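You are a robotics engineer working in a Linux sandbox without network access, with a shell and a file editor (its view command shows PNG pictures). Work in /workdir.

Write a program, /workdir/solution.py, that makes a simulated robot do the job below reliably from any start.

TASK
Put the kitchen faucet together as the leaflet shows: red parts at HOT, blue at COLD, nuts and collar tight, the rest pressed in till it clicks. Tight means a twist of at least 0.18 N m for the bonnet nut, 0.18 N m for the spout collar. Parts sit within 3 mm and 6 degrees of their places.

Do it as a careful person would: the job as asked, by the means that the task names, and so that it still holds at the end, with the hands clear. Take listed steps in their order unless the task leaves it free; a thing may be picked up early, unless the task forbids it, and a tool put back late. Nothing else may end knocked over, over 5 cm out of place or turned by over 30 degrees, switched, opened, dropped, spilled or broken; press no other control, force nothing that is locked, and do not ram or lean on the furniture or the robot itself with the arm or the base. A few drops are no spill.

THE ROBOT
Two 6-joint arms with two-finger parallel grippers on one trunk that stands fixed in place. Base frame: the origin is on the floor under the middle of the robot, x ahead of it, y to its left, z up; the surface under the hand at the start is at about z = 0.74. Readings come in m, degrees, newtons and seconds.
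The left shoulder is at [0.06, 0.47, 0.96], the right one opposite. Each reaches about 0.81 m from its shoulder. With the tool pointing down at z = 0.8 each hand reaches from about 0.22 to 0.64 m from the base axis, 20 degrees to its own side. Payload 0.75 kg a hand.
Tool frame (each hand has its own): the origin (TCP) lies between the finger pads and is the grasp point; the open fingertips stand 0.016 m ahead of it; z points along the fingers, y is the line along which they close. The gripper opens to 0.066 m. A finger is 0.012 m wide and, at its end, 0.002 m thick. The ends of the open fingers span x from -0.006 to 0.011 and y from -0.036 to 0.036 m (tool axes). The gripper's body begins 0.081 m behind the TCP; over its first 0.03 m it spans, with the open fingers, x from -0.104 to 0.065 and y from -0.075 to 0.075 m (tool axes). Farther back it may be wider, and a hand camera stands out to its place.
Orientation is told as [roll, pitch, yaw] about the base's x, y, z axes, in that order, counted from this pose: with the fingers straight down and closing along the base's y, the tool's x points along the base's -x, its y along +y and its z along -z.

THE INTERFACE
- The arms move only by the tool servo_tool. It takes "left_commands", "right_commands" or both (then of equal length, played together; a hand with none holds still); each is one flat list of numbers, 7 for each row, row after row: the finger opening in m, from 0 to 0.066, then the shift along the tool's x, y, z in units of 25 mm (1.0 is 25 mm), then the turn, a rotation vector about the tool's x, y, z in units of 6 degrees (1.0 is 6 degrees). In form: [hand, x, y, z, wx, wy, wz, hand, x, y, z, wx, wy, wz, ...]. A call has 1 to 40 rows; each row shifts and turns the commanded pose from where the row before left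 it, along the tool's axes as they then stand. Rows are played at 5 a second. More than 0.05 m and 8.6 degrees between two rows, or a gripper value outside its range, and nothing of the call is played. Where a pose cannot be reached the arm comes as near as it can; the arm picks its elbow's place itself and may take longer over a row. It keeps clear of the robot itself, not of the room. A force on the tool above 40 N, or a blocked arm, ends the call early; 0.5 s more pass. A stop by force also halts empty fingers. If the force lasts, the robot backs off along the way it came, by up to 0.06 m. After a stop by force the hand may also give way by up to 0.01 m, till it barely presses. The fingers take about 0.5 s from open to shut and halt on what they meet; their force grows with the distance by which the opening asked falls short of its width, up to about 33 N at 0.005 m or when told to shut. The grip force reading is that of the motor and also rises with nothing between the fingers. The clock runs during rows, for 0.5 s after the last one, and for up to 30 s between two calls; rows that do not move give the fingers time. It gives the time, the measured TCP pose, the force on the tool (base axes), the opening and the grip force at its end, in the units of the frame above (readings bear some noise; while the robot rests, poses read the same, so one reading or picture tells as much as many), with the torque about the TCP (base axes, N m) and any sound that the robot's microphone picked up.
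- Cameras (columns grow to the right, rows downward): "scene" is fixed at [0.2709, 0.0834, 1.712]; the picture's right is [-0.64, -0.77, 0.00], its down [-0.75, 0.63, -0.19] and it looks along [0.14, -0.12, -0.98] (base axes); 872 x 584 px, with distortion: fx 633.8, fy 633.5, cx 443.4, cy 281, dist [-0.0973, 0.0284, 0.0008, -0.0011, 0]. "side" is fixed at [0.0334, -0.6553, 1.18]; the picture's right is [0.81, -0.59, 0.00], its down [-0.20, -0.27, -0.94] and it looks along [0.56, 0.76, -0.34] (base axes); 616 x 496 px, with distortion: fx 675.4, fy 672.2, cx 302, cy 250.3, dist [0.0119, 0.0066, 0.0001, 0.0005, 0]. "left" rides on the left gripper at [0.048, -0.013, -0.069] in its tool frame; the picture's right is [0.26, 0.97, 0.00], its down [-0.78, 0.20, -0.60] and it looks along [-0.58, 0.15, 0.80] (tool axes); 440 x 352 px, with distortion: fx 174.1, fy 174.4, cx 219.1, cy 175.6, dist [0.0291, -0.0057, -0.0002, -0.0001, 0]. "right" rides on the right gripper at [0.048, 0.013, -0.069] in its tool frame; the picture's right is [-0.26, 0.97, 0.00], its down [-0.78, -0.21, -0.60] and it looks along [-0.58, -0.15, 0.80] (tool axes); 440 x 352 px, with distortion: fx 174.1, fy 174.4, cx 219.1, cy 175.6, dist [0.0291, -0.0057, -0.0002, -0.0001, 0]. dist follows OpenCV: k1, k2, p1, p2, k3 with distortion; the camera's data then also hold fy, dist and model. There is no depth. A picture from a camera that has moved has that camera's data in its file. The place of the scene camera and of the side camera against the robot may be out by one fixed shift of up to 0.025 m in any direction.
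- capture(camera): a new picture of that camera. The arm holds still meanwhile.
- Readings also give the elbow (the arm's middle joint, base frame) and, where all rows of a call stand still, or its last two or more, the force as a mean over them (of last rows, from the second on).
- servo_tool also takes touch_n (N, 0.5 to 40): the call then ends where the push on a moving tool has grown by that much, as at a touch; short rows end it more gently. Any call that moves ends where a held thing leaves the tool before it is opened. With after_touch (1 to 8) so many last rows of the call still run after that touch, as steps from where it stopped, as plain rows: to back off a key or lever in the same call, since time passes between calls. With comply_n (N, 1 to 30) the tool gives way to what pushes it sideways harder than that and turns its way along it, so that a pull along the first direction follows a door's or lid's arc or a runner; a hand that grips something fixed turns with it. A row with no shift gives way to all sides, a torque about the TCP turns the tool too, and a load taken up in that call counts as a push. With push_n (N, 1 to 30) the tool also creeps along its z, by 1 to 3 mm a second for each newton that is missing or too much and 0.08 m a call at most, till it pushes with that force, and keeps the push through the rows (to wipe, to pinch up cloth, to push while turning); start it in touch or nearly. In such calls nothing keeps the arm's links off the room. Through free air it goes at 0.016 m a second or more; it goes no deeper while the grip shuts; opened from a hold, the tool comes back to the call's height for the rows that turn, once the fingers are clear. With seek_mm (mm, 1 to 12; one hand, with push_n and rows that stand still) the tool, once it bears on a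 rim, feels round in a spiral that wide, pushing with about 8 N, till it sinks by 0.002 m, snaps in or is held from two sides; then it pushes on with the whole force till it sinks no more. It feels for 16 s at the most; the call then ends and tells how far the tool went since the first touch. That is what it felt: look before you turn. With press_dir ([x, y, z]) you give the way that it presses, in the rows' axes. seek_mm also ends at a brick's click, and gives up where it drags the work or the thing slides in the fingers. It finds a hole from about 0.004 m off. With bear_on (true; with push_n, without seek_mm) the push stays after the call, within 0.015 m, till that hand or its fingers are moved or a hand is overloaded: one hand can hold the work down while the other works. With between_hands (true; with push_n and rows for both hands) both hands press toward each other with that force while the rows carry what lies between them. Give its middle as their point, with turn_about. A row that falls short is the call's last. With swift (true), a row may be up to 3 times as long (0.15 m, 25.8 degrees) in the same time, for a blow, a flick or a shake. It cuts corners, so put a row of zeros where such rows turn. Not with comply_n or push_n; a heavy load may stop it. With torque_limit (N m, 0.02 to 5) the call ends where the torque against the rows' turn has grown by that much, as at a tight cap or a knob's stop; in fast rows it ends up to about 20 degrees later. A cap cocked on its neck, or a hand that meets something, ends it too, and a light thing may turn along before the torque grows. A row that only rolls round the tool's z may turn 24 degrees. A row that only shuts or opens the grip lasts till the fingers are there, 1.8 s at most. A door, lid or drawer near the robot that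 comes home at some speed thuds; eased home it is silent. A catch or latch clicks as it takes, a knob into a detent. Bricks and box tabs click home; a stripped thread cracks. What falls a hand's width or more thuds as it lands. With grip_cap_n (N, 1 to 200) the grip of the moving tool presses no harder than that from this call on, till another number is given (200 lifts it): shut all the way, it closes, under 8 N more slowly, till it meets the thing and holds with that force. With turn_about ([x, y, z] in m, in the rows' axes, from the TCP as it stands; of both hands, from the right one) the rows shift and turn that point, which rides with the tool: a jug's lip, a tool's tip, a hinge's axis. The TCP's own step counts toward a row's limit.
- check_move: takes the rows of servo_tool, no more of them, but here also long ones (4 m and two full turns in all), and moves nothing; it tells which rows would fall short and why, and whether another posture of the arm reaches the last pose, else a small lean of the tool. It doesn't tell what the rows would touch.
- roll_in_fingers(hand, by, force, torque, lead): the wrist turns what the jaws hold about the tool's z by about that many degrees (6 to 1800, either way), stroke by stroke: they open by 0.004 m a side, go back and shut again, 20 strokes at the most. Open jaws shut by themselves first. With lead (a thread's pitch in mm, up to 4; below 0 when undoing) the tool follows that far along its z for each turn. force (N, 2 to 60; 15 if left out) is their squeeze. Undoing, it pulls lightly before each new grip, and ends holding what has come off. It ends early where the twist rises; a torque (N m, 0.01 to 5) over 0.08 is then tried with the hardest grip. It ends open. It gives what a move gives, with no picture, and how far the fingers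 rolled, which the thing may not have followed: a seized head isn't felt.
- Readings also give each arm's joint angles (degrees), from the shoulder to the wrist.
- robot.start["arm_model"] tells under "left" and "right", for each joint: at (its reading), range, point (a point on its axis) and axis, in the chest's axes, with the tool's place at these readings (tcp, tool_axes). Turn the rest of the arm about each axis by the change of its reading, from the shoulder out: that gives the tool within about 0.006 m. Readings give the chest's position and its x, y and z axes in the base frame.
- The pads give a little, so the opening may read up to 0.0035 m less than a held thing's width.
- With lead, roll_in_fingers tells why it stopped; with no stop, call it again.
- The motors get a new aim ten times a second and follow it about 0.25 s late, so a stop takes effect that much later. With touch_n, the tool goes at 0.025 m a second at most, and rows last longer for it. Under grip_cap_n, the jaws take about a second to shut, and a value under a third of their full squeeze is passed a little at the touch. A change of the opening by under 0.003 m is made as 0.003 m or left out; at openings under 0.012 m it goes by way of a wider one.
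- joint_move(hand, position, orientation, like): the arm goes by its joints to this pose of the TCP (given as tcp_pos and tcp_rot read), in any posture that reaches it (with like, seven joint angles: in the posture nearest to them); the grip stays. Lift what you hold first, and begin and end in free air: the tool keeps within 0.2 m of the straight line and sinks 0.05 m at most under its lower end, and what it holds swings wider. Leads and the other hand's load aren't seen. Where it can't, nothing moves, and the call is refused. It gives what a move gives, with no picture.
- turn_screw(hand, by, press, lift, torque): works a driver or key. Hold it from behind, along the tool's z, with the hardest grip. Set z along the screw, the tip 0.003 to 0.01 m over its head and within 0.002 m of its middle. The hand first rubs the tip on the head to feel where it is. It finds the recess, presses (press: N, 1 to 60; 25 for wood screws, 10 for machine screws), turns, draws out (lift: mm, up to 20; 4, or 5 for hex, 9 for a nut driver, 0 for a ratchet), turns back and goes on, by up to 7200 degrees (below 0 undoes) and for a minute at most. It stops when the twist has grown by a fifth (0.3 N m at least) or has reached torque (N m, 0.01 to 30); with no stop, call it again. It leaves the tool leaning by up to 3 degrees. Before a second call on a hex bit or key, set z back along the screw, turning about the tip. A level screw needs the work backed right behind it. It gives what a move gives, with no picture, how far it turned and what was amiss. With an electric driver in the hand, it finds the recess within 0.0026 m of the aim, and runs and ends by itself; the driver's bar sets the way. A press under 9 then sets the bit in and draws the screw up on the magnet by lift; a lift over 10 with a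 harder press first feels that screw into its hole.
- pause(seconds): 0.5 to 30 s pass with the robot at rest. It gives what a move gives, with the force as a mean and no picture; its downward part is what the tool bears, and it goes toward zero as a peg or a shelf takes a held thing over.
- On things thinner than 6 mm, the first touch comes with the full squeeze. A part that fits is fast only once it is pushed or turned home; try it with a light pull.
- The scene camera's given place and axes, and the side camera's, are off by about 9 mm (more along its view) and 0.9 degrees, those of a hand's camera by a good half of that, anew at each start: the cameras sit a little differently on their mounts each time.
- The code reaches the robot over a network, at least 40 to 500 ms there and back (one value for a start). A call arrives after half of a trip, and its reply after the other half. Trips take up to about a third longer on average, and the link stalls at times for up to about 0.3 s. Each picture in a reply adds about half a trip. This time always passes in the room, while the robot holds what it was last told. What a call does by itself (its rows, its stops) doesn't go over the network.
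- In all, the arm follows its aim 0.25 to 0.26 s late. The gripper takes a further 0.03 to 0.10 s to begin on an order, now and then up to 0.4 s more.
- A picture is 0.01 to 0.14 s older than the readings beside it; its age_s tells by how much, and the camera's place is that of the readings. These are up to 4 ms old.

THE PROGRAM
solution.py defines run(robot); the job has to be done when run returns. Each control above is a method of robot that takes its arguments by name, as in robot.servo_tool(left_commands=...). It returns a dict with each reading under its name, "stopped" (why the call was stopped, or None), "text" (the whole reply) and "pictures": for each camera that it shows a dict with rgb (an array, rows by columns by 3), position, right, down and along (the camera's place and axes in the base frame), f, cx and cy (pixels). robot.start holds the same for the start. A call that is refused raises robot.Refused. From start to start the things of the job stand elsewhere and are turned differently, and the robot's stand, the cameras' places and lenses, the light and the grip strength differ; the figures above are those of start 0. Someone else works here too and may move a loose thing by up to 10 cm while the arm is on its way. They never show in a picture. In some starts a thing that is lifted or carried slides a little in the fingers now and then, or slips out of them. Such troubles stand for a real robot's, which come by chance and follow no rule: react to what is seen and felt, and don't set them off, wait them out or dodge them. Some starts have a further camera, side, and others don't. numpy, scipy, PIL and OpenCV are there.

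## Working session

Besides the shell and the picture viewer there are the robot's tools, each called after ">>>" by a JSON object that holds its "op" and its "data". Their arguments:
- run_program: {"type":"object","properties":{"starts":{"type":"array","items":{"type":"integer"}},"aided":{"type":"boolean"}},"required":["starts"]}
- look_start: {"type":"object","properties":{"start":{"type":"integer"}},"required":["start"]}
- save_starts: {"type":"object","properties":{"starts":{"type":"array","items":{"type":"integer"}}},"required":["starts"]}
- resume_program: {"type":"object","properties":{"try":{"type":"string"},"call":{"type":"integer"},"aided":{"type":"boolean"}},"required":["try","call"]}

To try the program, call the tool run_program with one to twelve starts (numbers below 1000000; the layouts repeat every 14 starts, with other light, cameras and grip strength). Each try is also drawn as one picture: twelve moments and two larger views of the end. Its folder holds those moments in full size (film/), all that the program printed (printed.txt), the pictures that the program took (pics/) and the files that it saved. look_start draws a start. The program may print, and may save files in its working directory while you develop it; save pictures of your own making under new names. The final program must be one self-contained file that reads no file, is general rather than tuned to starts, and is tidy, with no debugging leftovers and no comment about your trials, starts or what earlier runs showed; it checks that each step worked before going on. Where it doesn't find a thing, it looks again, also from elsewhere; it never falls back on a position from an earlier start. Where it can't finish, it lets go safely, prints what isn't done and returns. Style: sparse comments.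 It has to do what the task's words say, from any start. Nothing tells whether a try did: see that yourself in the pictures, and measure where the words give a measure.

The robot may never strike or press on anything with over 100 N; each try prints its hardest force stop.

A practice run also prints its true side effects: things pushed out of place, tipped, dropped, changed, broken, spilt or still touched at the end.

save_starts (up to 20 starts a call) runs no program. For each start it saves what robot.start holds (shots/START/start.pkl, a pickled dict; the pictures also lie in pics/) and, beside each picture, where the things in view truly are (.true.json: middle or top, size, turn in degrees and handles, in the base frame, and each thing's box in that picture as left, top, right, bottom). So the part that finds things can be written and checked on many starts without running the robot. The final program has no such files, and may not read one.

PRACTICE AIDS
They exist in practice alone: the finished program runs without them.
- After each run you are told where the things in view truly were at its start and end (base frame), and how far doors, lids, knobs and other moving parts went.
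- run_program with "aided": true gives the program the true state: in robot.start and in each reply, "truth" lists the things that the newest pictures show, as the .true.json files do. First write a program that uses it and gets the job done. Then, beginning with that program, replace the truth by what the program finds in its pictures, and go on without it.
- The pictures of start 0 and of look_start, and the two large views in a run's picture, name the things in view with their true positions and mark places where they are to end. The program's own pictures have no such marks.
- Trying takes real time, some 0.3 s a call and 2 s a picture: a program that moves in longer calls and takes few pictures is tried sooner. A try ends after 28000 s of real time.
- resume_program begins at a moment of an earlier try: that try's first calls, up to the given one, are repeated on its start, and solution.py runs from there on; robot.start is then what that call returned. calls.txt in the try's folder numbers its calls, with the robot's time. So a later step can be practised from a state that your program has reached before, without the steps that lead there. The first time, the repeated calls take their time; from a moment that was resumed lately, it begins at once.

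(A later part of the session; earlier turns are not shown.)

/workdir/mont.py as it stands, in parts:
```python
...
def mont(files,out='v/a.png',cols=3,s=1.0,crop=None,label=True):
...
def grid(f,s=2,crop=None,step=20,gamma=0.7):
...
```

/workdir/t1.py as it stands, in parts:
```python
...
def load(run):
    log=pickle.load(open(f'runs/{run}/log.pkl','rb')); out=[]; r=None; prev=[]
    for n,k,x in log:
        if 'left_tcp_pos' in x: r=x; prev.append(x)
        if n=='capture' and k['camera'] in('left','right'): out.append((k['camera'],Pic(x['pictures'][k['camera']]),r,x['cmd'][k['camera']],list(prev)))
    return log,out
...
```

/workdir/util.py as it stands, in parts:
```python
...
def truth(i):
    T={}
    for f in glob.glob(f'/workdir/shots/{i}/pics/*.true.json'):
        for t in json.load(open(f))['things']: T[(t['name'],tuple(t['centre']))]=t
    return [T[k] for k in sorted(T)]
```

```bash
cd /workdir; cat devlib.py kin.py trk.py fauc.py util.py
```

```text
import numpy as np, pickle, time, os
from scipy.spatial.transform import Rotation as Rot
R0=np.diag([-1.,1,-1])
def rot(rpy): return Rot.from_euler('xyz',rpy,degrees=True).as_matrix()@R0
def rpy(R): return Rot.from_matrix(R@R0).as_euler('xyz',degrees=True)
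def lean(az,th,flip=False):
    R=rot([0,-th,az])
    return R@np.diag([-1.,-1,1]) if flip else R
SH={'left':np.array([.06,.47]),'right':np.array([.06,-.47])}
def radial(h,p): 
    d=np.array(p[:2])-SH[h]; return np.degrees(np.arctan2(d[1],d[0]))
class Dev:
    def __init__(s,robot):
        s.robot=robot; s.log=[('start',{},robot.start)]; s.r=robot.start
        s.cmd={h:(np.array(s.r[h+'_tcp_pos']),rot(s.r[h+'_tcp_rot'])) for h in SH}
        s.w={h:s.r[h+'_width'] for h in SH}
    def call(s,name,**k):
        r=getattr(s.robot,name)(**k)
        s.log.append((name,k,r))
        if 'left_tcp_pos' in r: s.r=r
        return r
    def show(s,h,tag=''):
        r=s.r; p=np.array(r[h+'_tcp_pos'])
        ex={k:v for k,v in r.items() if not k.startswith(('left_','right_','chest','text','truth','pictures','time')) and 'joints allow' not in k and v is not None}
        print(tag,h[0],'t',r['time'],p.tolist(),r[h+'_tcp_rot'],'err',((p-s.cmd[h][0])*1000).round(1).tolist(),'F',r.get(h+'_mean force',r[h+'_force']),'T',r[h+'_wrist_torque'],'w',r[h+'_width'],r[h+'_gripper_force'],'q',r[h+'_joint angles'],ex or '')
    def jm(s,h,p,R):
        try: s.call('joint_move',hand=h,position=[float(x) for x in p],orientation=[float(x) for x in rpy(R)])
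        except s.robot.Refused as e:
            print('refused',h,p,e); return False
        s.cmd[h]=(np.array(p,float),R); return True
    def path(s,h,poses,w=None,still=1,**k):
        P,R=s.cmd[h]; rows=[]
        if w is not None: s.w[h]=w
        for p,Q in poses:
            rows+=[s.w[h],*(R.T@(p-P)/0.025),*(np.degrees(Rot.from_matrix(R.T@Q).as_rotvec())/6)]
            P,R=p,Q
        rows+=[s.w[h],0,0,0,0,0,0]*still
        r=s.call('servo_tool',**{h+'_commands':[float(x) for x in rows]},**k)
        s.cmd[h]=(P,R); return r
    def move(s,h,p,Rg=None,w=None,step=0.025,still=1,**k):
        P,R=s.cmd[h]; Rg=R if Rg is None else Rg
        rv=Rot.from_matrix(R.T@Rg).as_rotvec(); d=np.array(p)-P
        n=int(max(np.linalg.norm(d)/step,np.degrees(np.linalg.norm(rv))/7)+1)
        return s.path(h,[(P+d*i/n,R@Rot.from_rotvec(rv*i/n).as_matrix()) for i in range(1,n+1)],w,still,**k)
    def cap(s,c):
        r=s.call('capture',camera=c); s.log[-1][2]['cmd']=dict(s.cmd); return r['pictures'][c]
    def save(s): pickle.dump(s.log,open('log.pkl','wb'))
from trk import *
R0=np.diag([-1.,1,-1])
def rot(rpy): return Rot.from_euler('xyz',rpy,degrees=True).as_matrix()@R0
JI=[0,1,3,4,5,6]
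class Kin:
    def __init__(s,start,h):
        m=start['arm_model'][h]; C=pose(np.array(start['chest axes']).T,start['chest position'])
        s.q0=np.radians(m['at'])[JI]; s.pt=apply(C,np.array(m['point'])[JI]); s.ax=np.array(m['axis'])[JI]@C[:3,:3].T; s.ax/=np.linalg.norm(s.ax,axis=1)[:,None]
        u,_,v=np.linalg.svd(np.array(m['tool_axes']).T); s.T0=C@pose(u@v,m['tcp']); s.lim=np.radians(m['range'])[JI]
    def fk(s,q):
        T=np.eye(4); pt=[];ax=[]
        for p,a,d in zip(s.pt,s.ax,q-s.q0):
            pt.append(apply(T,p)); ax.append(T[:3,:3]@a); R=expm(a*d); T=T@pose(R,p-R@p)
        return T@s.T0,np.array(pt),np.array(ax)
    def jac(s,q):
        T,pt,ax=s.fk(q); return T,np.r_[np.cross(ax,T[:3,3]-pt).T,ax.T]
    def ik(s,Tg,q):
        for i in range(30):
            T,J=s.jac(q); e=np.r_[Tg[:3,3]-T[:3,3],logm(Tg[:3,:3]@T[:3,:3].T)]
            q=q+np.clip(np.linalg.solve(J.T@J+1e-7*np.eye(6),J.T@e),-.3,.3)
            if abs(e).max()<1e-6: break
        return q
import numpy as np, cv2
from scipy.spatial.transform import Rotation as Rot
def expm(v): return cv2.Rodrigues(np.asarray(v,float))[0]
def logm(R): return Rot.from_matrix(R).as_rotvec()
def pose(R=np.eye(3),p=(0,0,0)):
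    T=np.eye(4); T[:3,:3]=R; T[:3,3]=p; return T
def twist(v): return pose(expm(v[3:]),v[:3])
def untwist(T): return np.r_[T[:3,3],logm(T[:3,:3])]
def apply(T,P): return P@T[:3,:3].T+T[:3,3]
inv=np.linalg.inv
class Pic:
    def __init__(s,p,rgb=None):
        s.rgb=p['rgb'] if rgb is None else rgb
        s.im=cv2.GaussianBlur(s.rgb.astype(np.float32),(0,0),0.6)
        s.f=np.array([p['f'],p['fy']]); s.c=np.array([p['cx'],p['cy']]); s.k=np.array(p['dist'])
        u,_,v=np.linalg.svd(np.array([p['right'],p['down'],p['along']]).T)
        s.T=pose(u@v,p['position']); s.h,s.w=s.rgb.shape[:2]
        s.mask=np.ones((s.h,s.w),np.uint8)
    def px(s,X):
        z=np.maximum(X[...,2:],1e-4); n=np.clip(X[...,:2]/z,-1.9,1.9); x,y=n[...,0],n[...,1]; r=x*x+y*y; k=s.k
        g=1+r*(k[0]+r*k[1])
        return np.stack([x*g+2*k[2]*x*y+k[3]*(r+2*x*x),y*g+k[2]*(r+2*y*y)+2*k[3]*x*y],-1)*s.f+s.c
    def ok(s,X,u):
        i=np.round(u).astype(int)
        good=(X[...,2]>0.008)&(i[...,0]>1)&(i[...,1]>1)&(i[...,0]<s.w-2)&(i[...,1]<s.h-2)
        return good&(s.mask[np.clip(i[...,1],0,s.h-1),np.clip(i[...,0],0,s.w-1)]>0)
    def sample(s,u,im=None):
        u=u.astype(np.float32)
        return cv2.remap(s.im if im is None else im,u[...,0],u[...,1],cv2.INTER_LINEAR,borderMode=cv2.BORDER_REPLICATE)
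HUE=np.array([[0,0,0],[1,-.7,-.3],[-.8,0,.8],[.45,.45,-.9],[-.8,0,.8],[-.33,-.33,-.33]])
ANY,RED,BLUE,BRASS,GREY,DARK=range(6)
def probe(pic,u,n,kind,reach,fine):
    """n points outward"""
    st=0.5; s=np.arange(-reach-1,reach+1.01,st)
    t=np.c_[-n[:,1],n[:,0]]
    pr=sum(pic.sample(u[:,None]+n[:,None]*s[None,:,None]+a*t[:,None]) for a in(-1,0,1))/3
    lum=pr.mean(2)
    g=(pr[:,:-2]-pr[:,2:])/(lum.mean(1)[:,None,None]+15)
    e=np.linalg.norm(g,axis=2)/1.7
    ch=pr/(lum[...,None]+10); gc=ch[:,:-2]-ch[:,2:]
    h=np.einsum('nsc,nc->ns',gc,HUE[kind]); hd=np.einsum('nsc,nc->ns',g,HUE[kind])
    hue=(kind>0)&(kind<DARK)
    if fine: e=np.where((kind==RED)[:,None]|(kind==BLUE)[:,None]|(kind==DARK)[:,None],np.maximum(hd,0),e)
    else: e=np.where(hue[:,None],np.maximum(h,0),np.where((kind==DARK)[:,None],np.maximum(hd,0),e))
    s=s[1:-1]
    pk=(e[:,1:-1]>=e[:,:-2])&(e[:,1:-1]>e[:,2:])
    sc=pk*np.sqrt(e[:,1:-1])*np.exp(-0.5*(s[1:-1]/(0.7*reach))**2)
    j=sc.argmax(1)+1; i=np.arange(len(u))
    a,b,c=e[i,j-1],e[i,j],e[i,j+1]
    d=s[j]+st*np.clip(0.5*(a-c)/np.minimum(a-2*b+c,-1e-9),-.5,.5)
    w=(sc.max(1)>0)*b**2/(b**2+0.05**2)
    return d,w
def line(a,b,out,kind,step=0.004):
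    a,b=np.array(a,float),np.array(b,float); n=max(2,int(np.linalg.norm(b-a)/step+.437))
    P=a+(b-a)*((np.arange(n)+.5)/n)[:,None]; return P,np.tile((b-a)/np.linalg.norm(b-a),(n,1)),np.tile(out,(n,1)).astype(float),np.full(n,kind)
def ring(c,r,kind,n=32,sgn=1):
    a=np.arange(n)*2*np.pi/n; o=np.c_[np.cos(a),np.sin(a),0*a]
    return np.array(c)+r*o,np.c_[-np.sin(a),np.cos(a),0*a],o*sgn,np.full(n,kind)
def sides(c,r,z0,z1,eye,kind,step=0.002):
    d=eye[:2]-c[:2]; D=np.linalg.norm(d)
    if D<r*1.1: return []
    a=np.arctan2(d[1],d[0]); b=np.arccos(r/D); L=[]
    for t in(a+b,a-b):
        o=np.array([np.cos(t),np.sin(t),0]); p=np.r_[c[:2],0]+r*o
        L.append(line(p+[0,0,z0],p+[0,0,z1],o,kind,step))
    return L
def cat(L): return [np.concatenate(x) for x in zip(*L)]
def hit_cyl(P,eye,c,r,z0,z1):
    d=eye-P; q=P[:,:2]-c[:2]
    A=(d[:,:2]**2).sum(1)+1e-12; B=(q*d[:,:2]).sum(1); C=(q*q).sum(1)-r*r
    D=np.sqrt(np.maximum(B*B-A*C,0)); dz=np.where(abs(d[:,2])<1e-9,1e-9,d[:,2])
    ta,tb=(z0-P[:,2])/dz,(z1-P[:,2])/dz
    lo=np.maximum(np.maximum((-B-D)/A,np.minimum(ta,tb)),0); hi=np.minimum(np.minimum((-B+D)/A,np.maximum(ta,tb)),1)
    return hi>lo
def hit_box(P,eye,lo,hi):
    d=eye-P; d=np.where(abs(d)<1e-9,1e-9,d); a,b=(np.array(lo)-P)/d,(np.array(hi)-P)/d
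    return np.minimum(np.maximum(a,b).min(1),1)>np.maximum(np.minimum(a,b).max(1),0)
def normals(pic,T,E):
    X=apply(T,E[0]); u=pic.px(X); t=pic.px(apply(T,E[0]+1e-4*E[1]))-u; o=pic.px(apply(T,E[0]+1e-4*E[2]))-u
    n=np.c_[t[:,1],-t[:,0]]; n/=np.linalg.norm(n,axis=1)[:,None]+1e-12
    n*=np.where((n*o).sum(1)<0,-1,1)[:,None]
    return u,n,pic.ok(X,u)
def draw(pic,L,s=3,gamma=0.7):
    im=cv2.resize((255*(pic.rgb[...,::-1]/255.)**gamma).astype(np.uint8),None,fx=s,fy=s,interpolation=cv2.INTER_CUBIC)
    for u,col in L:
        for p in u: cv2.circle(im,tuple(np.round(((p+.5)*s-.5)*16).astype(int).tolist()),10,col,-1,cv2.LINE_AA,4)
    return im
from trk import *
G=dict(a=.0643,b=.159,zs=.792,th=.02,lb=-.03673,lf=-.05875,li=.0766,lo=.1266,py=.1016,zp=.8362,zm=.836,ro=.01395,ri=.01013,rmo=.01545,rmi=.0122,ze=.811,ew=.03)
def faucet(eye,g=G):
    a,b,zs=g['a'],g['b'],g['zs']; L=[]
    C=[(a,b),(a,-b),(-a,-b),(-a,b)]
    for i in range(4):
        p,q=np.array(C[i]),np.array(C[(i+1)%4]); o=np.r_[(p+q)/np.linalg.norm(p+q),0]
        if (eye[:2]-p)@o[:2]>0:
            L.append(line([*p,zs-g['th']],[*q,zs-g['th']],o*.1-[0,0,1],GREY,.006))
        else: L.append(line([*p,zs],[*q,zs],o,GREY,.005))
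    for s,k in((1,RED),(-1,BLUE)):
        C=np.array([(g['lb'],s*g['li'],zs),(g['lb'],s*g['lo'],zs),(g['lf'],s*g['lo'],zs),(g['lf'],s*g['li'],zs)])
        for i in range(4):
            p,q=C[i],C[(i+1)%4]; L.append(line(p,q,(p+q)/2-C.mean(0),k,.0025))
    ports=[(np.array([0,s*g['py'],g['zp']]),g['ro'],g['ri']) for s in(1,-1)]+[(np.array([0,0,g['zm']]),g['rmo'],g['rmi'])]
    for c,ro,ri in ports:
        R=ring(c,ro,BRASS); far=(R[2]@(eye-c)-ro)<0; R[3][~far]=ANY
        L+=[R,ring(c,ri,ANY)]+sides(c,ro,g['ze']+.003,c[2]-.002,eye,BRASS)
    E=cat(L); hid=hit_box(E[0],eye,(-g['ew']-.001,-.135,zs),(g['ew']+.001,.135,g['ze']+.001))
    for c,ro,ri in ports: hid|=hit_cyl(E[0],eye,c,ro-.0004,zs,c[2]-.0004)
    return E,~hid
def track(pic,T,model,prior=(0.02,0.1),reaches=(12,9,6,4,3,2,1.5,1.5)):
    """T: camera pose in model frame"""
    x=np.zeros(6); S=np.diag(1/np.repeat(prior,3)**2)
    for reach in reaches:
        Tc=T@twist(x); E,vis=model(Tc[:3,3]); u,n,ok=normals(pic,inv(Tc),E); ok&=vis
        if ok.sum()<10: return None
        P=E[0][ok]; u,n=u[ok],n[ok]; d,w=probe(pic,u,n,E[3][ok],reach,reach<2.5); tg=u+n*d[:,None]
        f=lambda x:((pic.px(apply(inv(T@twist(x)),P))-tg)*n).sum(1)
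        for it in range(4):
            r=f(x); J=np.stack([(f(x+e*1e-5)-r)/1e-5 for e in np.eye(6)],1)
            sg=max(0.3,reach*0.25); W=w/(1+(r/sg)**2)**(1 if it<2 else 2)/(sg*2)**2
            H=J.T@(J*W[:,None]); x=x-np.linalg.solve(H+S,J.T@(W*r)+S@x)
    r=f(x)
    return T@twist(x),H,dict(eye=Tc[:3,3],u=u,tg=tg,r=r,w=w,ok=ok,n=n,q=float((w*(abs(r)<.8)).mean()))
import numpy as np, cv2, json, pickle, glob
from scipy.spatial.transform import Rotation as Rot
def camR(p): 
    R=np.array([p['right'],p['down'],p['along']],float).T
    u,s,v=np.linalg.svd(R); return u@v
def Kof(p): return np.array([[p['f'],0,p['cx']],[0,p['fy'],p['cy']],[0,0,1.]])
def back(p,uv,z):
    n=cv2.undistortPoints(np.array(uv,float).reshape(-1,1,2),Kof(p),np.array(p['dist'],float)).reshape(-1,2)
    d=np.c_[n,np.ones(len(n))]@camR(p).T; o=np.array(p['position'])
    return o+d*((z-o[2])/d[:,2])[:,None]
def proj(p,X):
    Y=(np.array(X,float).reshape(-1,3)-p['position'])@camR(p)
    return cv2.projectPoints(Y,np.zeros(3),np.zeros(3),Kof(p),np.array(p['dist'],float))[0].reshape(-1,2)
def start(i): return pickle.load(open(f'/workdir/shots/{i}/start.pkl','rb'))
def truth(i):
    T={}
    for f in glob.glob(f'/workdir/shots/{i}/pics/*.true.json'):
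        for t in json.load(open(f))['things']: T[(t['name'],tuple(t['centre']))]=t
    return [T[k] for k in sorted(T)]
```

```bash
cd /workdir; cat solution.py mont.py t1.py t2.py t4.py t6.py; ls runs start0 start0/pics; python3 -c "
import util
for t in util.truth(0): print(t)"
```

```text
import sys; sys.path.insert(0,'/workdir')
from devlib import *
def run(robot):
    d=Dev(robot); T=robot.start['truth']
    def at(n): return sorted([t['centre'] for t in T if t['name']==n],key=lambda c:-c[1])
    try:
        for h,sg in(('right',-1),('left',1)): d.jm(h,[0.25,sg*0.3,1.0],lean(0,0))
        d.cap('scene')
        for h,sg in(('left',1),('right',-1)):
            views=[((0.40,0.10,0.98),0,0),((0.45,0.10,0.93),-40,0),((0.45,0.10,0.93),-80,0),((0.45,0.10,0.93),-130,0),((0.45,0.10,0.93),40,0),
              ((0.51,0.10,0.92),-40,10),((0.51,0.10,0.89),-10,20),((0.51,0.10,0.89),-70,20),((0.51,0.0,0.92),-45,28),((0.42,0.0,0.9),-50,10)]
            for p,az,th in views:
                d.move(h,np.array(p)*[1,sg,1],lean(az*sg,th),w=.066); d.cap(h)
            for p,az in(((0.36,0.1*sg,0.9),150*-sg),((0.45,0.1*sg,0.93),0)):
                d.move(h,p,lean(-60*sg,0),w=.066); d.move(h,p,lean(az,0))
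                for w in(.066,.052,.038,.024,.012,0):
                    d.move(h,p,w=w,still=3); d.cap(h); d.log[-1][2]['tag']='finger'
            names=['red valve cartridge','red index button','bonnet nut','spout collar'] if h=='left' else ['cross handle','spout bushing']
            for n in names:
                c=np.array(at(n)[0 if n!='cross handle' else -1]); r=radial(h,c)
                d.move(h,[c[0],c[1],.9] if n!='spout bushing' else [c[0]-.05,c[1],.9],lean(r,0),w=.066)
                for da,th,dz in((0,0,.055),(-35,15,.05),(30,30,.055),(0,45,.06)):
                    if n=='spout bushing': c0=c+[-.02,0,-.01]; da=-r-10+da/3
                    else: c0=c
                    d.move(h,c0+[0,0,dz],lean(r+da,th)); d.cap(h); d.log[-1][2]['tag']=n
                d.move(h,d.cmd[h][0]+[-.02,0,.08])
            if h=='right':
                c=np.array(at('gooseneck spout')[0])
                for p,az,th in(([c[0]-.12,c[1]+.1,.93],-30,25),([c[0]-.03,c[1]+.12,.95],-70,25),([c[0]-.15,c[1]+.05,1.02],-10,10)):
                    d.move(h,p,lean(az,th)); d.cap(h); d.log[-1][2]['tag']='spout'
            d.move(h,[0.3,sg*0.1,1.03],lean(-20*sg,0)); d.jm(h,[0.25,sg*0.3,1.0],lean(0,0))
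    finally: d.save()
import cv2, numpy as np, sys
def mont(files,out='v/a.png',cols=3,s=1.0,crop=None,label=True):
    ims=[]
    for f in files:
        im=cv2.imread(f) if isinstance(f,str) else f
        if crop: im=im[crop[1]:crop[3],crop[0]:crop[2]]
        im=cv2.resize(im,None,fx=s,fy=s,interpolation=cv2.INTER_CUBIC if s>1 else cv2.INTER_AREA)
        if label and isinstance(f,str): cv2.putText(im,f.split('/')[-1][:-4],(3,14),0,0.5,(0,255,0),1)
        ims.append(im)
    H=max(i.shape[0] for i in ims); W=max(i.shape[1] for i in ims)
    cols=min(cols,len(ims)); rows=(len(ims)+cols-1)//cols
    c=np.zeros((rows*H,cols*W,3),np.uint8)
    for j,im in enumerate(ims): c[(j//cols)*H:(j//cols)*H+im.shape[0],(j%cols)*W:(j%cols)*W+im.shape[1]]=im
    cv2.imwrite(out,c)
if __name__=='__main__':
    mont(sys.argv[3:],cols=int(sys.argv[1]),s=float(sys.argv[2]))
def grid(f,s=2,crop=None,step=20,gamma=0.7):
    im=cv2.imread(f) if isinstance(f,str) else f
    x0,y0,x1,y1=crop or (0,0,im.shape[1],im.shape[0])
    im=(255*(im[y0:y1,x0:x1]/255.)**gamma).astype(np.uint8)
    im=cv2.resize(im,None,fx=s,fy=s,interpolation=cv2.INTER_CUBIC)
    for x in range(-(-x0//step)*step,x1,step):
        X=int((x-x0+.5)*s); cv2.putText(im,str(x),(X-10,12),0,0.35,(0,255,0),1)
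        for y in range(-(-y0//step)*step,y1,step): cv2.circle(im,(X,int((y-y0+.5)*s)),1,(0,255,0),-1)
    for y in range(-(-y0//step)*step,y1,step): cv2.putText(im,str(y),(0,int((y-y0+.5)*s)+4),0,0.35,(0,255,0),1)
    return im
from fauc import *
from mont import mont
import pickle,sys
from util import *
def load(run):
    log=pickle.load(open(f'runs/{run}/log.pkl','rb')); out=[]; r=None; prev=[]
    for n,k,x in log:
        if 'left_tcp_pos' in x: r=x; prev.append(x)
        if n=='capture' and k['camera'] in('left','right'): out.append((k['camera'],Pic(x['pictures'][k['camera']]),r,x['cmd'][k['camera']],list(prev)))
    return log,out
def coarse(pic,T,model,span,step):
    best=(-1,None)
    E,vis=model(T[:3,3]); u,n,ok=normals(pic,inv(T),E); 
    im=cv2.GaussianBlur(pic.im,(0,0),1.5); ch=im/(im.mean(2,keepdims=True)+10)
    gx,gy=cv2.Sobel(ch,cv2.CV_32F,1,0)/8*pic.mask[...,None],cv2.Sobel(ch,cv2.CV_32F,0,1)/8*pic.mask[...,None]
    m=vis&(E[3]>0)&(apply(inv(T),E[0])[:,2]>.02); P=E[0][m]; H=HUE[E[3][m]]; n=n[m]
    X=np.array([[0,0,0,a,b,c] for a in np.arange(-span,span+1e-6,step) for b in np.arange(-span,span+1e-6,step) for c in np.arange(-span,span+1e-6,step*1.5)])
    Ts=np.array([T@twist(x) for x in X]); Y=np.einsum('kni,kij->knj',P[None]-Ts[:,None,:3,3],Ts[:,:3,:3]); U=pic.px(Y)
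    g=-((pic.sample(U,gx)*n[:,:1]+pic.sample(U,gy)*n[:,1:])*H).sum(2)*pic.ok(Y,U)
    sc=np.sqrt(np.clip(g,0,.1)).sum(1)
    return Ts[sc.argmax()]
if __name__=='__main__':
  res={}
  for run in sys.argv[1:]:
    log,V=load(run)
    for h in('left','right'):
        m=np.mean([v[1].rgb for v in V if v[0]==h],0).mean(2); mx=np.percentile([v[1].im.mean(2) for v in V if v[0]==h],85,axis=0)
        fm=cv2.dilate((mx<55).astype(np.uint8),np.ones((7,7),np.uint8))
        for v in V:
            if v[0]==h: v[1].mask=1-fm
    F=pose(p={'0':(.511,0,0),'1':(.51,.01,0),'3':(.495,0,0)}[run[-1]]); ims=[]; out=[]
    for h,pic,r,cmd,prev in V:
        T=inv(F)@pic.T; best=None
        T1=coarse(pic,T,faucet,.13,.015)
        for k in range(12):
            rs=np.random.RandomState(k)
            d=np.r_[rs.randn(3)*.007*(k>0),0,0,0]; d[3],d[4]=d[1]/.14,-d[0]/.14
            o=track(pic,T1@twist(d),faucet)
            if o and (best is None or o[2]['q']*len(o[2]['u'])>best[2]['q']*len(best[2]['u'])): best=o
        Tc,H,o=best; out.append((h,Tc,H,o['q'],len(o['u'])))
        D=F@Tc@inv(pic.T)
        print(h[0],len(o['u']),round(o['q'],2),(((F@Tc)[:3,3]-pic.T[:3,3])*1000).round(1),np.degrees(logm(D[:3,:3])).round(1),np.degrees(np.sqrt(np.diag(inv(H+np.eye(6)))[3:].sum())).round(2)) if run[-1]=='0' else 0
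        good=abs(o['r'])<.8
        ims.append(draw(pic,[(o['u'][good],(0,255,0)),(o['u'][~good],(0,0,255))],2))
    pickle.dump(out,open(f'runs/{run}/poses.pkl','wb'))
    if run[-1]=='0': mont([ims[i] for i in (3,8,12,20)],cols=2)
from t1 import *
import fauc
def masks(V):
    for h in('left','right'):
        mx=np.percentile([v[1].im.mean(2) for v in V if v[0]==h],85,axis=0)
        fm=cv2.dilate((mx<55).astype(np.uint8),np.ones((7,7),np.uint8))
        for v in V:
            if v[0]==h: v[1].mask=1-fm
RUNS=['003_start0','003_start1','003_start3']
def alldata():
    D=[]
    for run in RUNS:
        log,V=load(run); masks(V); P=pickle.load(open(f'runs/{run}/poses.pkl','rb'))
        D+=[dict(run=run,h=v[0],pic=v[1],r=v[2],cmd=v[3],prev=v[4],T=p[1],H=p[2],q=p[3]) for v,p in zip(V,P)]
    return D
def savep(D):
    for run in RUNS: pickle.dump([(d['h'],d['T'],d['H'],d['q'],0) for d in D if d['run']==run],open(f'runs/{run}/poses.pkl','wb'))
def rz(D,c,rs,zs,norm=True):
    """edge evidence of circles about the vertical axis at c"""
    a=np.arange(48)*2*np.pi/48; o=np.c_[np.cos(a),np.sin(a),0*a]; acc=0; cnt=0
    P=(c[None,None,None]+rs[None,:,None,None]*o[None,None]+zs[:,None,None,None]*np.array([0,0,1.]))
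    for d in D:
        pic=d['pic']; Ti=inv(d['T']); X=apply(Ti,P); u=pic.px(X); ok=pic.ok(X,u)
        t=np.roll(u,-1,2)-np.roll(u,1,2); n=np.stack([t[...,1],-t[...,0]],-1); n/=np.linalg.norm(n,axis=-1,keepdims=True)+1e-9
        sh=u.shape[:3]; f=lambda v:pic.sample(v.reshape(sh[0],-1,2)).reshape(*sh,3)
        A,B=f(u+.5*n),f(u-.5*n); e=np.linalg.norm(A-B,axis=-1)/((A+B).mean(-1)/2+15)/1.7
        acc=acc+(np.minimum(e,.25)*ok).sum(2); cnt=cnt+ok.sum(2)
    return acc/(cnt+1)
def showrz(m,rs,zs,s=6,title=''):
    im=cv2.applyColorMap(np.uint8(255*(m-m.min())/(m.max()-m.min()))[::-1],cv2.COLORMAP_INFERNO); im=cv2.resize(im,None,fx=s,fy=s,interpolation=cv2.INTER_NEAREST)
    from scipy.ndimage import maximum_filter
    pk=np.argwhere((m==maximum_filter(m,7))&(m>m.min()+.4*(m.max()-m.min())))
    print(title,sorted([(round(float(m[i,j]),3),round(float(rs[j]*1000),2),round(float(zs[i]*1000),1)) for i,j in pk],reverse=True)[:8])
    cv2.putText(im,title,(3,14),0,.5,(0,255,0),1); return im
if __name__=='__main__':
    D=alldata(); keys=['a','b','th','lb','lf','li','lo','zp','zm','ro','ri','rmo','rmi']; g=dict(G)
    for it in range(6):
        A=np.zeros((len(keys),)*2); B=np.zeros(len(keys))
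        for d in D:
            pic=d['pic']; T,H,o=track(pic,d['T'],lambda e:faucet(e,g),reaches=(3,2,1.5) if it<3 else (2,1.5)); d.update(T=T,H=H,q=o['q'])
            E=faucet(o['eye'],g)[0]; ok=o['ok']; f=lambda T,P:((pic.px(apply(inv(T),P[ok]))-o['tg'])*o['n']).sum(1)
            r=f(T,E[0]); Jg=[]
            try:
                for k in keys: Jg.append((f(T,faucet(o['eye'],{**g,k:g[k]+1e-6})[0][0])-r)/1e-6)
            except Exception: continue
            Jg=np.stack(Jg,1); J=np.stack([(f(T@twist(e*1e-5),E[0])-r)/1e-5 for e in np.eye(6)],1); W=o['w']/(1+(r/(.8 if it<3 else .5))**2)**2
            Hp=inv(J.T@(J*W[:,None])+np.eye(6)); C=Jg.T@(J*W[:,None])
            A+=Jg.T@(Jg*W[:,None])-C@Hp@C.T; B+=Jg.T@(W*r)-C@Hp@J.T@(W*r)
        dx=-np.linalg.solve(A+np.eye(len(keys))*1e4,B)*1.5
        for k,x in zip(keys,dx): g[k]+=x
        print({k:round(float(g[k])*1000,2) for k in keys},np.mean([d['q'] for d in D]).round(3))
    savep(D)
    rs=np.arange(.004,.02,.0002); zs=np.arange(.795,.845,.0004); N=[d for d in D]
    mont([showrz(rz([d for d in D if np.linalg.norm(d['T'][:3,3]-[0,y,.83])<.16],np.array([0,y,0.]),rs,zs),rs,zs,title=str(y)) for y in(.1016,0,-.1016)])
from t2 import *
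from kin import *
from scipy.optimize import least_squares
np.set_printoptions(precision=2,suppress=True,linewidth=170)
S=np.r_[[1000]*3,[57.3]*3]
XN={'left':twist(np.array([48,-12.7,-68.5,-31.15,-23.95,72.44])/S),'right':twist(np.array([48,12.7,-68.9,-25.7,-33.35,100.8])/S)}
D=alldata(); KS={}
for run in RUNS:
    st=pickle.load(open(f'runs/{run}/log.pkl','rb'))[0][2]
    for h in('left','right'): KS[run,h]=Kin(st,h)
for d in D:
    K=KS[d['run'],d['h']]; h=d['h']; r=d['r']; q=np.radians(r[h+'_joint angles'])[JI]
    T,J=K.jac(q); Tr=pose(rot(r[h+'_tcp_rot']),r[h+'_tcp_pos'])
    e=np.r_[Tr[:3,3]-T[:3,3],logm(Tr[:3,:3]@T[:3,:3].T)]; W=np.r_[[1/5e-5]*3,[1/5e-4]*3]
    d['q_']=q=q+np.linalg.solve((J.T*W**2)@J+np.eye(6)/5e-4**2,(J.T*W**2)@e)
    d['qc']=K.ik(pose(d['cmd'][1],d['cmd'][0]),q)
    T,pt,ax=K.fk(q); d['pt'],d['ax'],d['Tt']=pt,ax,T
    M=[(.8,(pt[1]+pt[2])/2,1),(.4,pt[2]*.65+pt[4]*.35,2),(.4,pt[2]*.2+pt[4]*.8,3),(.15,pt[4]+T[:3,2]*.04,4),(.45,apply(T,np.array([-.015,0,-.095])),5)]
    d['tau']=np.array([sum(ax[j]@np.cross(c-pt[j],[0,0,-9.81*m]) for m,c,l in M if l>=j) for j in range(6)])
    d['dir']=np.sign(q-np.radians(d['prev'][-2][h+'_joint angles'])[JI])
def fit(run,feats,src='tcp',show=False,hs=('left','right')):
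    DD=[d for d in D if d['run']==run and d['q']>.55 and d['h'] in hs]; nf=len(feats(DD[0])); n=6+6*nf
    def f(x,raw=False):
        F=pose(expm([0,0,x[2]]),[.5+x[0],x[1],x[3]]); R=[]
        for d in DD:
            c=x[4:4+n] if d['h']=='left' else x[4+n:]
            dq=(c[6:].reshape(nf,6)*feats(d)).sum(0); A=np.eye(4)
            for p,a,e in zip(d['pt'],d['ax'],dq): Q=expm(a*e); A=A@pose(Q,p-Q@p)
            Tc=A@(d['Tt']@XN[d['h']] if src=='tcp' else d['pic'].T)@twist(c[:6]); e=untwist(inv(F@d['T'])@Tc)
            if raw:
                Tw=F@d['T']; Xi=inv(XN[d['h']]); R.append(np.r_[(Tc@Xi)[:3,3]-(Tw@Xi)[:3,3],Tw[:3,:3]@e[3:]]*S)
            else:
                if 'L' not in d: d['L']=np.linalg.cholesky(inv(inv(d['H']+np.eye(6))+np.diag(np.repeat([2e-4,1e-3],3)**2))).T
                R.append(d['L']@e)
        return np.array(R) if raw else np.r_[np.ravel(R),x/.05]
    class s: x=np.zeros(4+2*n)
    for it in range(3):
        r=f(s.x); J=np.stack([(f(s.x+e*1e-6)-r)/1e-6 for e in np.eye(len(s.x))],1); W=np.ones(len(r)); m=6*len(DD)
        for k in range(10):
            dx=-np.linalg.solve(J.T@(J*W[:,None]),J.T@(W*r)); e=(r+J@dx)[:m].reshape(-1,6); W[:m]=np.repeat(1/(1+(e**2).sum(1)/10),6)
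        s.x=s.x+dx
    s.cost=5*np.log(1+(e**2).sum(1)/10).sum()
    R=f(s.x,True); print(run,src,nf,'cost',round(s.cost),'med',np.median(abs(R),0),'F',s.x[:4]*[1000,1000,57.3,1000])
    if show:
        for k in range(2): c=s.x[4+k*n:4+(k+1)*n]; print('  X',c[:6]*S,'\n',np.degrees(c[6:].reshape(nf,6)))
    return R,DD
if __name__=='__main__':
  one=np.ones(6)
  for run in RUNS:
    fit(run,lambda d:np.array([one]),'cam'); fit(run,lambda d:np.array([one]))
    fit(run,lambda d:np.array([one,d['tau']]),show=True)
    fit(run,lambda d:np.array([one,d['tau'],np.tanh(d['tau']/.02)]))
    R,DD=fit(run,lambda d:np.array([one,d['tau'],d['dir']]))
  print(np.c_[R,[d['q'] for d in DD]][:22])
from kin import *
import pickle,sys
np.set_printoptions(precision=2,suppress=True,linewidth=200)
log=pickle.load(open('runs/004_start0/log.pkl','rb')); h='left'; K=Kin(log[0][2],h)
def qof(K,r,h):
    q=np.radians(r[h+'_joint angles'])[JI]; T,J=K.jac(q); Tr=pose(rot(r[h+'_tcp_rot']),r[h+'_tcp_pos'])
    e=np.r_[Tr[:3,3]-T[:3,3],logm(Tr[:3,:3]@T[:3,:3].T)]; W=np.r_[[1/5e-5]*3,[1/5e-4]*3]
    return q+np.linalg.solve((J.T*W**2)@J+np.eye(6)/5e-4**2,(J.T*W**2)@e)
R=[r for n,k,r in log if 'tag' in r]; q0=R[27]['qc']
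for j in range(6):
    S=[r for r in R if r['tag']==('sweep',j)]
    qc=np.degrees([r['qc'][j]-q0[j] for r in S]); q=np.degrees([qof(K,r,h)-q0 for r in S])
    print('j',j); print(' qc',qc); print(' q ',q[:,j]); print(' others ptp',np.ptp(q,axis=0))
    F=np.array([r[h+'_mean force']+r[h+'_wrist_torque'] for r in S]); dq=np.radians(qc-q[:,j]); 
    c=np.linalg.lstsq(np.c_[dq,np.ones(len(dq))],F,rcond=None)[0]; print(' dF/dq',c[0],'res',(F-np.c_[dq,np.ones(len(dq))]@c).std(0),'J^T',K.jac(q0)[1].T@c[0])
for r in R:
    if r['tag'][0]=='dither': print(r['tag'],np.degrees(r['qc']-qof(K,r,h)),r[h+'_mean force'])
print()
for r in R[:28]+R[28:56:2]:
    T=K.fk(r['qc'])[0]
    print(r['tag'][1],np.degrees(r['qc']-q0),np.degrees(qof(K,r,h)-r['qc']),(r[h+'_tcp_pos']-T[:3,3])*1000,r[h+'_mean force'],r[h+'_wrist_torque'])
runs:
002_start0
003_start0
003_start1
003_start3
004_start0
005_start1
005_start19
005_start23

start0:
pics

start0/pics:
000_left.json
000_left.png
000_right.json
000_right.png
000_scene.json
000_scene.png
000_side.json
000_side.png
{'name': 'blue index button', 'centre': [0.562, 0.268, 0.76], 'size': [0.019, 0.019, 0.015], 'yaw': -62.0, 'tilt': 0, 'foot_top_z': [0.753, 0.768], 'box': [240, 201, 248, 209]}
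{'name': 'blue valve cartridge', 'centre': [0.478, 0.223, 0.772], 'size': [0.025, 0.025, 0.056], 'yaw': -62.0, 'tilt': 0, 'foot_top_z': [0.744, 0.8], 'box': [235, 168, 247, 185]}
{'name': 'bonnet nut', 'centre': [0.29, 0.197, 0.749], 'size': [0.038, 0.038, 0.018], 'yaw': -89.0, 'tilt': 0, 'foot_top_z': [0.74, 0.758], 'box': [254, 62, 279, 89]}
{'name': 'bonnet nut', 'centre': [0.347, 0.052, 0.749], 'size': [0.038, 0.038, 0.018], 'yaw': -88.0, 'tilt': 0, 'foot_top_z': [0.74, 0.758], 'box': [162, 69, 186, 96]}
{'name': 'cartridge board', 'centre': [0.493, 0.232, 0.749], 'size': [0.08, 0.205, 0.018], 'yaw': -62.0, 'tilt': 0, 'foot_top_z': [0.74, 0.758], 'box': [215, 130, 260, 213]}
{'name': 'cross handle', 'centre': [0.362, -0.123, 0.756], 'size': [0.058, 0.058, 0.032], 'yaw': -56.0, 'tilt': 0, 'foot_top_z': [0.74, 0.772], 'box': [28, 25, 71, 74]}
{'name': 'cross handle', 'centre': [0.415, 0.003, 0.756], 'size': [0.058, 0.058, 0.032], 'yaw': -98.0, 'tilt': 0, 'foot_top_z': [0.74, 0.772], 'box': [121, 99, 155, 124]}
{'name': 'gooseneck spout', 'centre': [0.518, -0.215, 0.852], 'size': [0.022, 0.134, 0.217], 'yaw': -91.0, 'tilt': 1, 'foot_top_z': [0.742, 0.961]}
{'name': 'red index button', 'centre': [0.522, 0.247, 0.76], 'size': [0.019, 0.019, 0.015], 'yaw': -62.0, 'tilt': 0, 'foot_top_z': [0.753, 0.768], 'box': [238, 187, 247, 195]}
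{'name': 'red valve cartridge', 'centre': [0.429, 0.197, 0.772], 'size': [0.025, 0.025, 0.056], 'yaw': -62.0, 'tilt': 0, 'foot_top_z': [0.744, 0.8], 'box': [232, 145, 244, 162]}
{'name': 'spout board', 'centre': [0.499, -0.232, 0.762], 'size': [0.072, 0.19, 0.044], 'yaw': -91.0, 'tilt': 0, 'foot_top_z': [0.74, 0.784], 'box': [-7, 60, 23, 133]}
{'name': 'spout bushing', 'centre': [0.423, -0.247, 0.778], 'size': [0.027, 0.026, 0.029], 'yaw': -91.0, 'tilt': 0, 'foot_top_z': [0.764, 0.793]}
{'name': 'spout collar', 'centre': [0.289, -0.029, 0.752], 'size': [0.041, 0.041, 0.025], 'yaw': -75.0, 'tilt': 0, 'foot_top_z': [0.74, 0.765], 'box': [102, -4, 141, 37]}
```

View /workdir/start0/pics/000_scene.png

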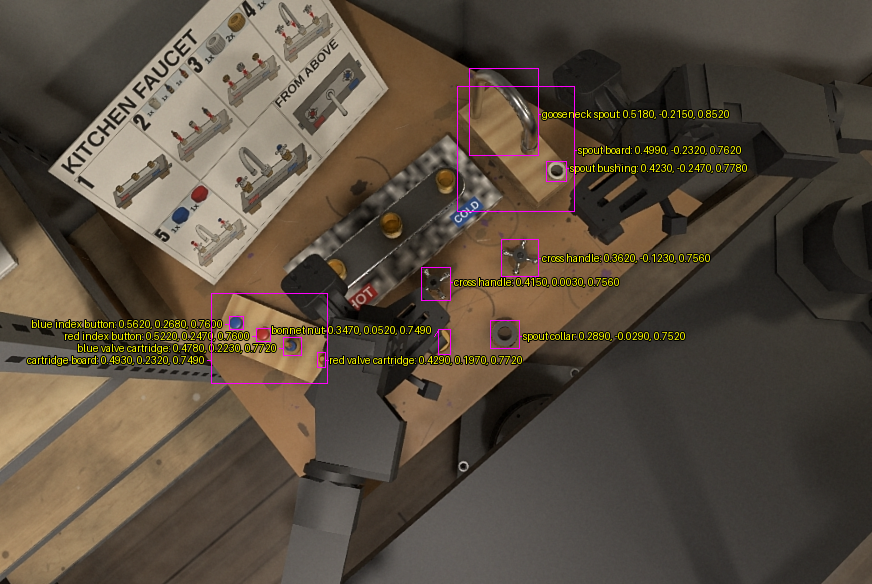

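View /workdir/start0/pics/000_side.png

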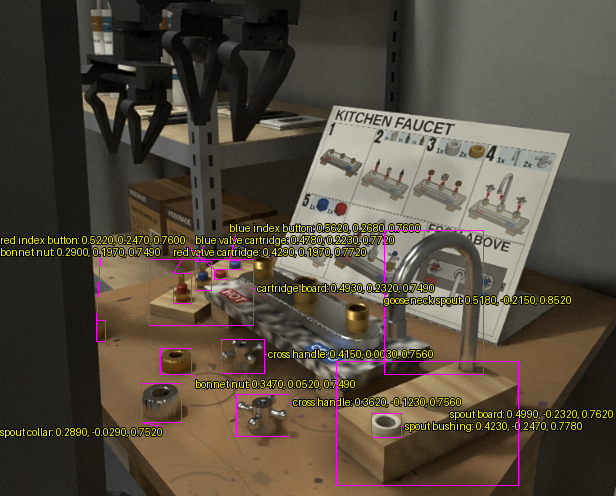

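```bash
cd /workdir; python3 t6.py | head -34; python3 -c "
import pickle
log=pickle.load(open('runs/005_start1/log.pkl','rb'))
print(log[0][2]['arm_model']['left'])
print(log[5][2]['text'] if 'text' in log[5][2] else log[4][2]['text'])
print([ (i,x.get('tag')) for i,(n,k,x) in enumerate(log) if x.get('tag') and x.get('tag')!='finger'])
print(log[4][2]['text'])
"
```

```text
j 0
 qc [ 0.1  0.2  0.3  0.4  0.5  0.6  0.5  0.4  0.3  0.2  0.1  0.  -0.1 -0.2 -0.3 -0.4 -0.5 -0.6 -0.7 -0.8 -0.7 -0.6 -0.5 -0.4 -0.3 -0.2 -0.1  0. ]
 q  [ 0.17  0.17  0.17  0.18  0.23  0.31  0.32  0.33  0.32  0.32  0.31  0.3   0.28  0.21  0.08 -0.02 -0.09 -0.14 -0.29 -0.34 -0.34 -0.36 -0.37 -0.36 -0.35 -0.33 -0.32 -0.23]
 others ptp [0.69 0.32 0.43 0.11 0.85 0.25]
 dF/dq [-336.32  389.68  -66.49   -2.67   -2.48    2.1 ] res [2.56 1.98 0.69 0.05 0.06 0.06] J^T [-49.16  54.94 143.57 -14.03  97.88   2.13]
j 1
 qc [ 0.25  0.5   0.75  1.    1.25  1.5   1.25  1.    0.75  0.5   0.25  0.   -0.25 -0.5  -0.75 -1.   -1.25 -1.5  -1.75 -2.   -1.75 -1.5  -1.25 -1.   -0.75 -0.5  -0.25  0.  ]
 q  [0.83 0.86 1.24 1.57 1.69 1.92 1.94 1.91 1.93 1.89 1.9  1.89 1.88 1.63 1.58 1.25 1.1  0.62 0.53 0.31 0.29 0.28 0.27 0.29 0.28 0.29 0.28 0.65]
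 others ptp [0.16 1.68 0.25 0.4  0.92 0.14]
 dF/dq [-287.66  252.02  139.71    0.53    0.9     1.47] res [3.57 3.08 0.92 0.07 0.07 0.04] J^T [ -5.95 -64.    45.89  -0.99  67.59   1.45]
j 2
 qc [ 0.2  0.4  0.6  0.8  1.   1.2  1.   0.8  0.6  0.4  0.2  0.  -0.2 -0.4 -0.6 -0.8 -1.  -1.2 -1.4 -1.6 -1.4 -1.2 -1.  -0.8 -0.6 -0.4 -0.2  0. ]
 q  [ 0.5   0.63  0.84  0.84  1.09  1.11  1.12  1.12  1.06  1.02  0.94  0.62  0.44  0.34 -0.1  -0.15 -0.25 -0.68 -0.73 -0.85 -0.93 -0.67 -0.6  -0.37 -0.29  0.04  0.14  0.26]
 others ptp [0.03 0.25 2.06 0.07 0.74 0.07]
 dF/dq [ 645.26 -533.04  279.73    0.67    3.69   -0.69] res [4.2  3.62 1.   0.06 0.07 0.02] J^T [  -3.47 -191.06 -298.26    0.41 -172.69   -0.15]
j 3
 qc [ 0.2  0.4  0.6  0.8  1.   1.2  1.   0.8  0.6  0.4  0.2  0.  -0.2 -0.4 -0.6 -0.8 -1.  -1.2 -1.4 -1.6 -1.4 -1.2 -1.  -0.8 -0.6 -0.4 -0.2  0. ]
 q  [-0.01 -0.01  0.33  0.34  0.74  1.13  1.14  0.64  0.64  0.64  0.14  0.13 -0.37 -0.37 -0.37 -0.86 -0.86 -1.37 -1.37 -1.66 -1.66 -1.26 -1.26 -0.81 -0.81 -0.47 -0.47 -0.47]
 others ptp [0.09 0.09 0.23 2.81 0.81 0.22]
 dF/dq [ 33.85 -13.51  14.86   7.6   -1.23  -1.77] res [3.19 2.63 0.81 0.05 0.08 0.02] J^T [-4.81 -5.98 -9.66 -8.89 -3.49 -3.41]
j 4
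 qc [ 0.15  0.3   0.45  0.6   0.75  0.9   0.75  0.6   0.45  0.3   0.15  0.   -0.15 -0.3  -0.45 -0.6  -0.75 -0.9  -1.05 -1.2  -1.05 -0.9  -0.75 -0.6  -0.45 -0.3  -0.15  0.  ]
 q  [ 0.45  0.48  0.58  0.58  0.58  1.26  1.08  1.08  0.79  0.79  0.59  0.29  0.29  0.01  0.18 -0.11 -0.52 -0.5  -0.97 -0.95 -0.91 -0.92 -0.87 -0.9  -0.12 -0.12 -0.12  0.08]
 others ptp [0.04 0.09 0.32 0.12 2.23 0.09]
 dF/dq [ 705.17 -602.97  114.76    3.23    4.76   -1.48] res [2.31 1.85 0.75 0.06 0.07 0.02] J^T [   5.93  -97.37 -260.68    1.74 -179.22   -1.24]
j 5
 qc [ 0.2  0.4  0.6  0.8  1.   1.2  1.   0.8  0.6  0.4  0.2  0.  -0.2 -0.4 -0.6 -0.8 -1.  -1.2 -1.4 -1.6 -1.4 -1.2 -1.  -0.8 -0.6 -0.4 -0.2  0. ]
 q  [ 0.17  0.17  0.48  0.48  0.57  0.88  0.88  0.88  0.9   0.61  0.59  0.3  -0.01 -0.01 -0.35 -0.7  -0.71 -1.06 -1.06 -1.34 -1.35 -1.34 -1.02 -0.91 -0.89 -0.53 -0.53 -0.53]
 others ptp [0.06 0.08 0.4  0.29 0.56 2.25]
 dF/dq [ 80.4  -19.73   3.2   -2.14   4.26 -12.22] res [3.04 2.56 0.85 0.09 0.08 0.03] J^T [ -8.85  -2.93 -17.36  -4.42 -12.61 -10.67]

0 [0.1 0.  0.  0.  0.  0. ] [ 0.07  0.54  0.99 -0.15 -0.07  0.2 ] [ -3.55   2.77 -11.3 ] [-6.83, 5.88, -0.45] [-0.03, -0.05, 0.03]
0 [0.2 0.  0.  0.  0.  0. ] [-0.03  0.55  0.99 -0.15 -0.11  0.2 ] [ -2.81   3.43 -11.3 ] [-7.92, 6.49, -0.66] [-0.03, -0.03, 0.02]
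0 [0.3 0.  0.  0.  0.  0. ] [-0.13  0.56  0.94 -0.15 -0.1   0.21] [ -2.06   4.1  -11.2 ] [-8.28, 7.44, -0.96] [-0.05, -0.07, -0.05]
{'at': [59.73, 9.79, 0.0, 75.45, 0.06, 95.98, 59.55], 'range': [[-175.0, 175.0], [-104.0, 70.0], [0.0, 0.0], [2.0, 178.0], [-175.0, 175.0], [-105.0, 126.0], [-175.0, 175.0]], 'point': [[0.06, 0.47, -0.048], [0.06, 0.47, 0.0], [0.06, 0.47, 0.0], [0.1153, 0.3753, 0.2855], [0.2158, 0.2031, 0.3021], [0.266, 0.1171, 0.3104], [0.2648, 0.119, 0.2057]], 'axis': [[0.0, 0.0, -1.0], [0.8636, 0.5041, 0.0], [0.0, 0.0, 0.0], [0.8636, 0.5041, 0.0], [-0.5024, 0.8606, -0.0829], [0.8637, 0.5041, -0.0011], [0.0117, -0.018, 0.9998]], 'slides': [False, False, False, False, False, False, False], 'tcp': [0.2638, 0.1207, 0.1107], 'tool_axes': [[-0.9999, 0.0024, 0.011], [0.0026, 0.9998, 0.0179], [-0.0109, 0.018, -0.9998]]}
taken
[(54, 'red valve cartridge'), (56, 'red valve cartridge'), (58, 'red valve cartridge'), (60, 'red valve cartridge'), (64, 'red index button'), (66, 'red index button'), (68, 'red index button'), (70, 'red index button'), (74, 'bonnet nut'), (76, 'bonnet nut'), (78, 'bonnet nut'), (80, 'bonnet nut'), (84, 'spout collar'), (86, 'spout collar'), (88, 'spout collar'), (90, 'spout collar'), (144, 'cross handle'), (146, 'cross handle'), (148, 'cross handle'), (150, 'cross handle'), (154, 'spout bushing'), (156, 'spout bushing'), (158, 'spout bushing'), (160, 'spout bushing'), (163, 'spout'), (165, 'spout'), (167, 'spout')]
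time: 7.4
left_tcp_pos: [0.3991, 0.1042, 0.9714]
left_tcp_rot: [1.1, 0.8, 0.0]
left_force: [-8.0, 9.4, -3.1]
left_wrist_torque: [-0.03, -0.13, -0.08]
left_width: 0.0659
left_gripper_force: 0.1
left_joint angles: [47.2, 30.6, 0.0, 62.5, -0.1, 88.2, 47.1]
left_elbow: [0.1991, 0.3199, 1.1881]
right_tcp_pos: [0.2492, -0.2997, 0.995]
right_tcp_rot: [-0.8, 0.8, 0.2]
right_force: [2.2, 3.3, 0.3]
right_wrist_torque: [-0.09, 0.06, -0.07]
right_width: 0.0659
right_gripper_force: 0.0
right_joint angles: [42.0, -17.5, 0.0, 120.9, 0.0, 77.8, 41.8]
right_elbow: [0.0349, -0.4919, 1.264]
left joints allow a turn about the tool's z of: [220.0, -120.0]
chest position: [-0.0, 0.0001, 0.96]
chest axes: [[1.0, 0.0, 0.0], [0.0, 1.0, 0.0], [0.0, 0.0, 1.0]]
```

```bash
cd /workdir; cat > t7.py <<'E'
import pickle,cv2,numpy as np
from mont import *
log=pickle.load(open('runs/005_start1/log.pkl','rb'))
F=[(k['camera'],x['pictures'][k['camera']]['rgb']) for n,k,x in log if x.get('tag')=='finger']
mont([grid(F[i][1][...,::-1].copy(),2,(0,90,440,352),gamma=.5) for i in (0,3,6,11)],cols=2)
E
python3 t7.py
```

```text
(no output)
```

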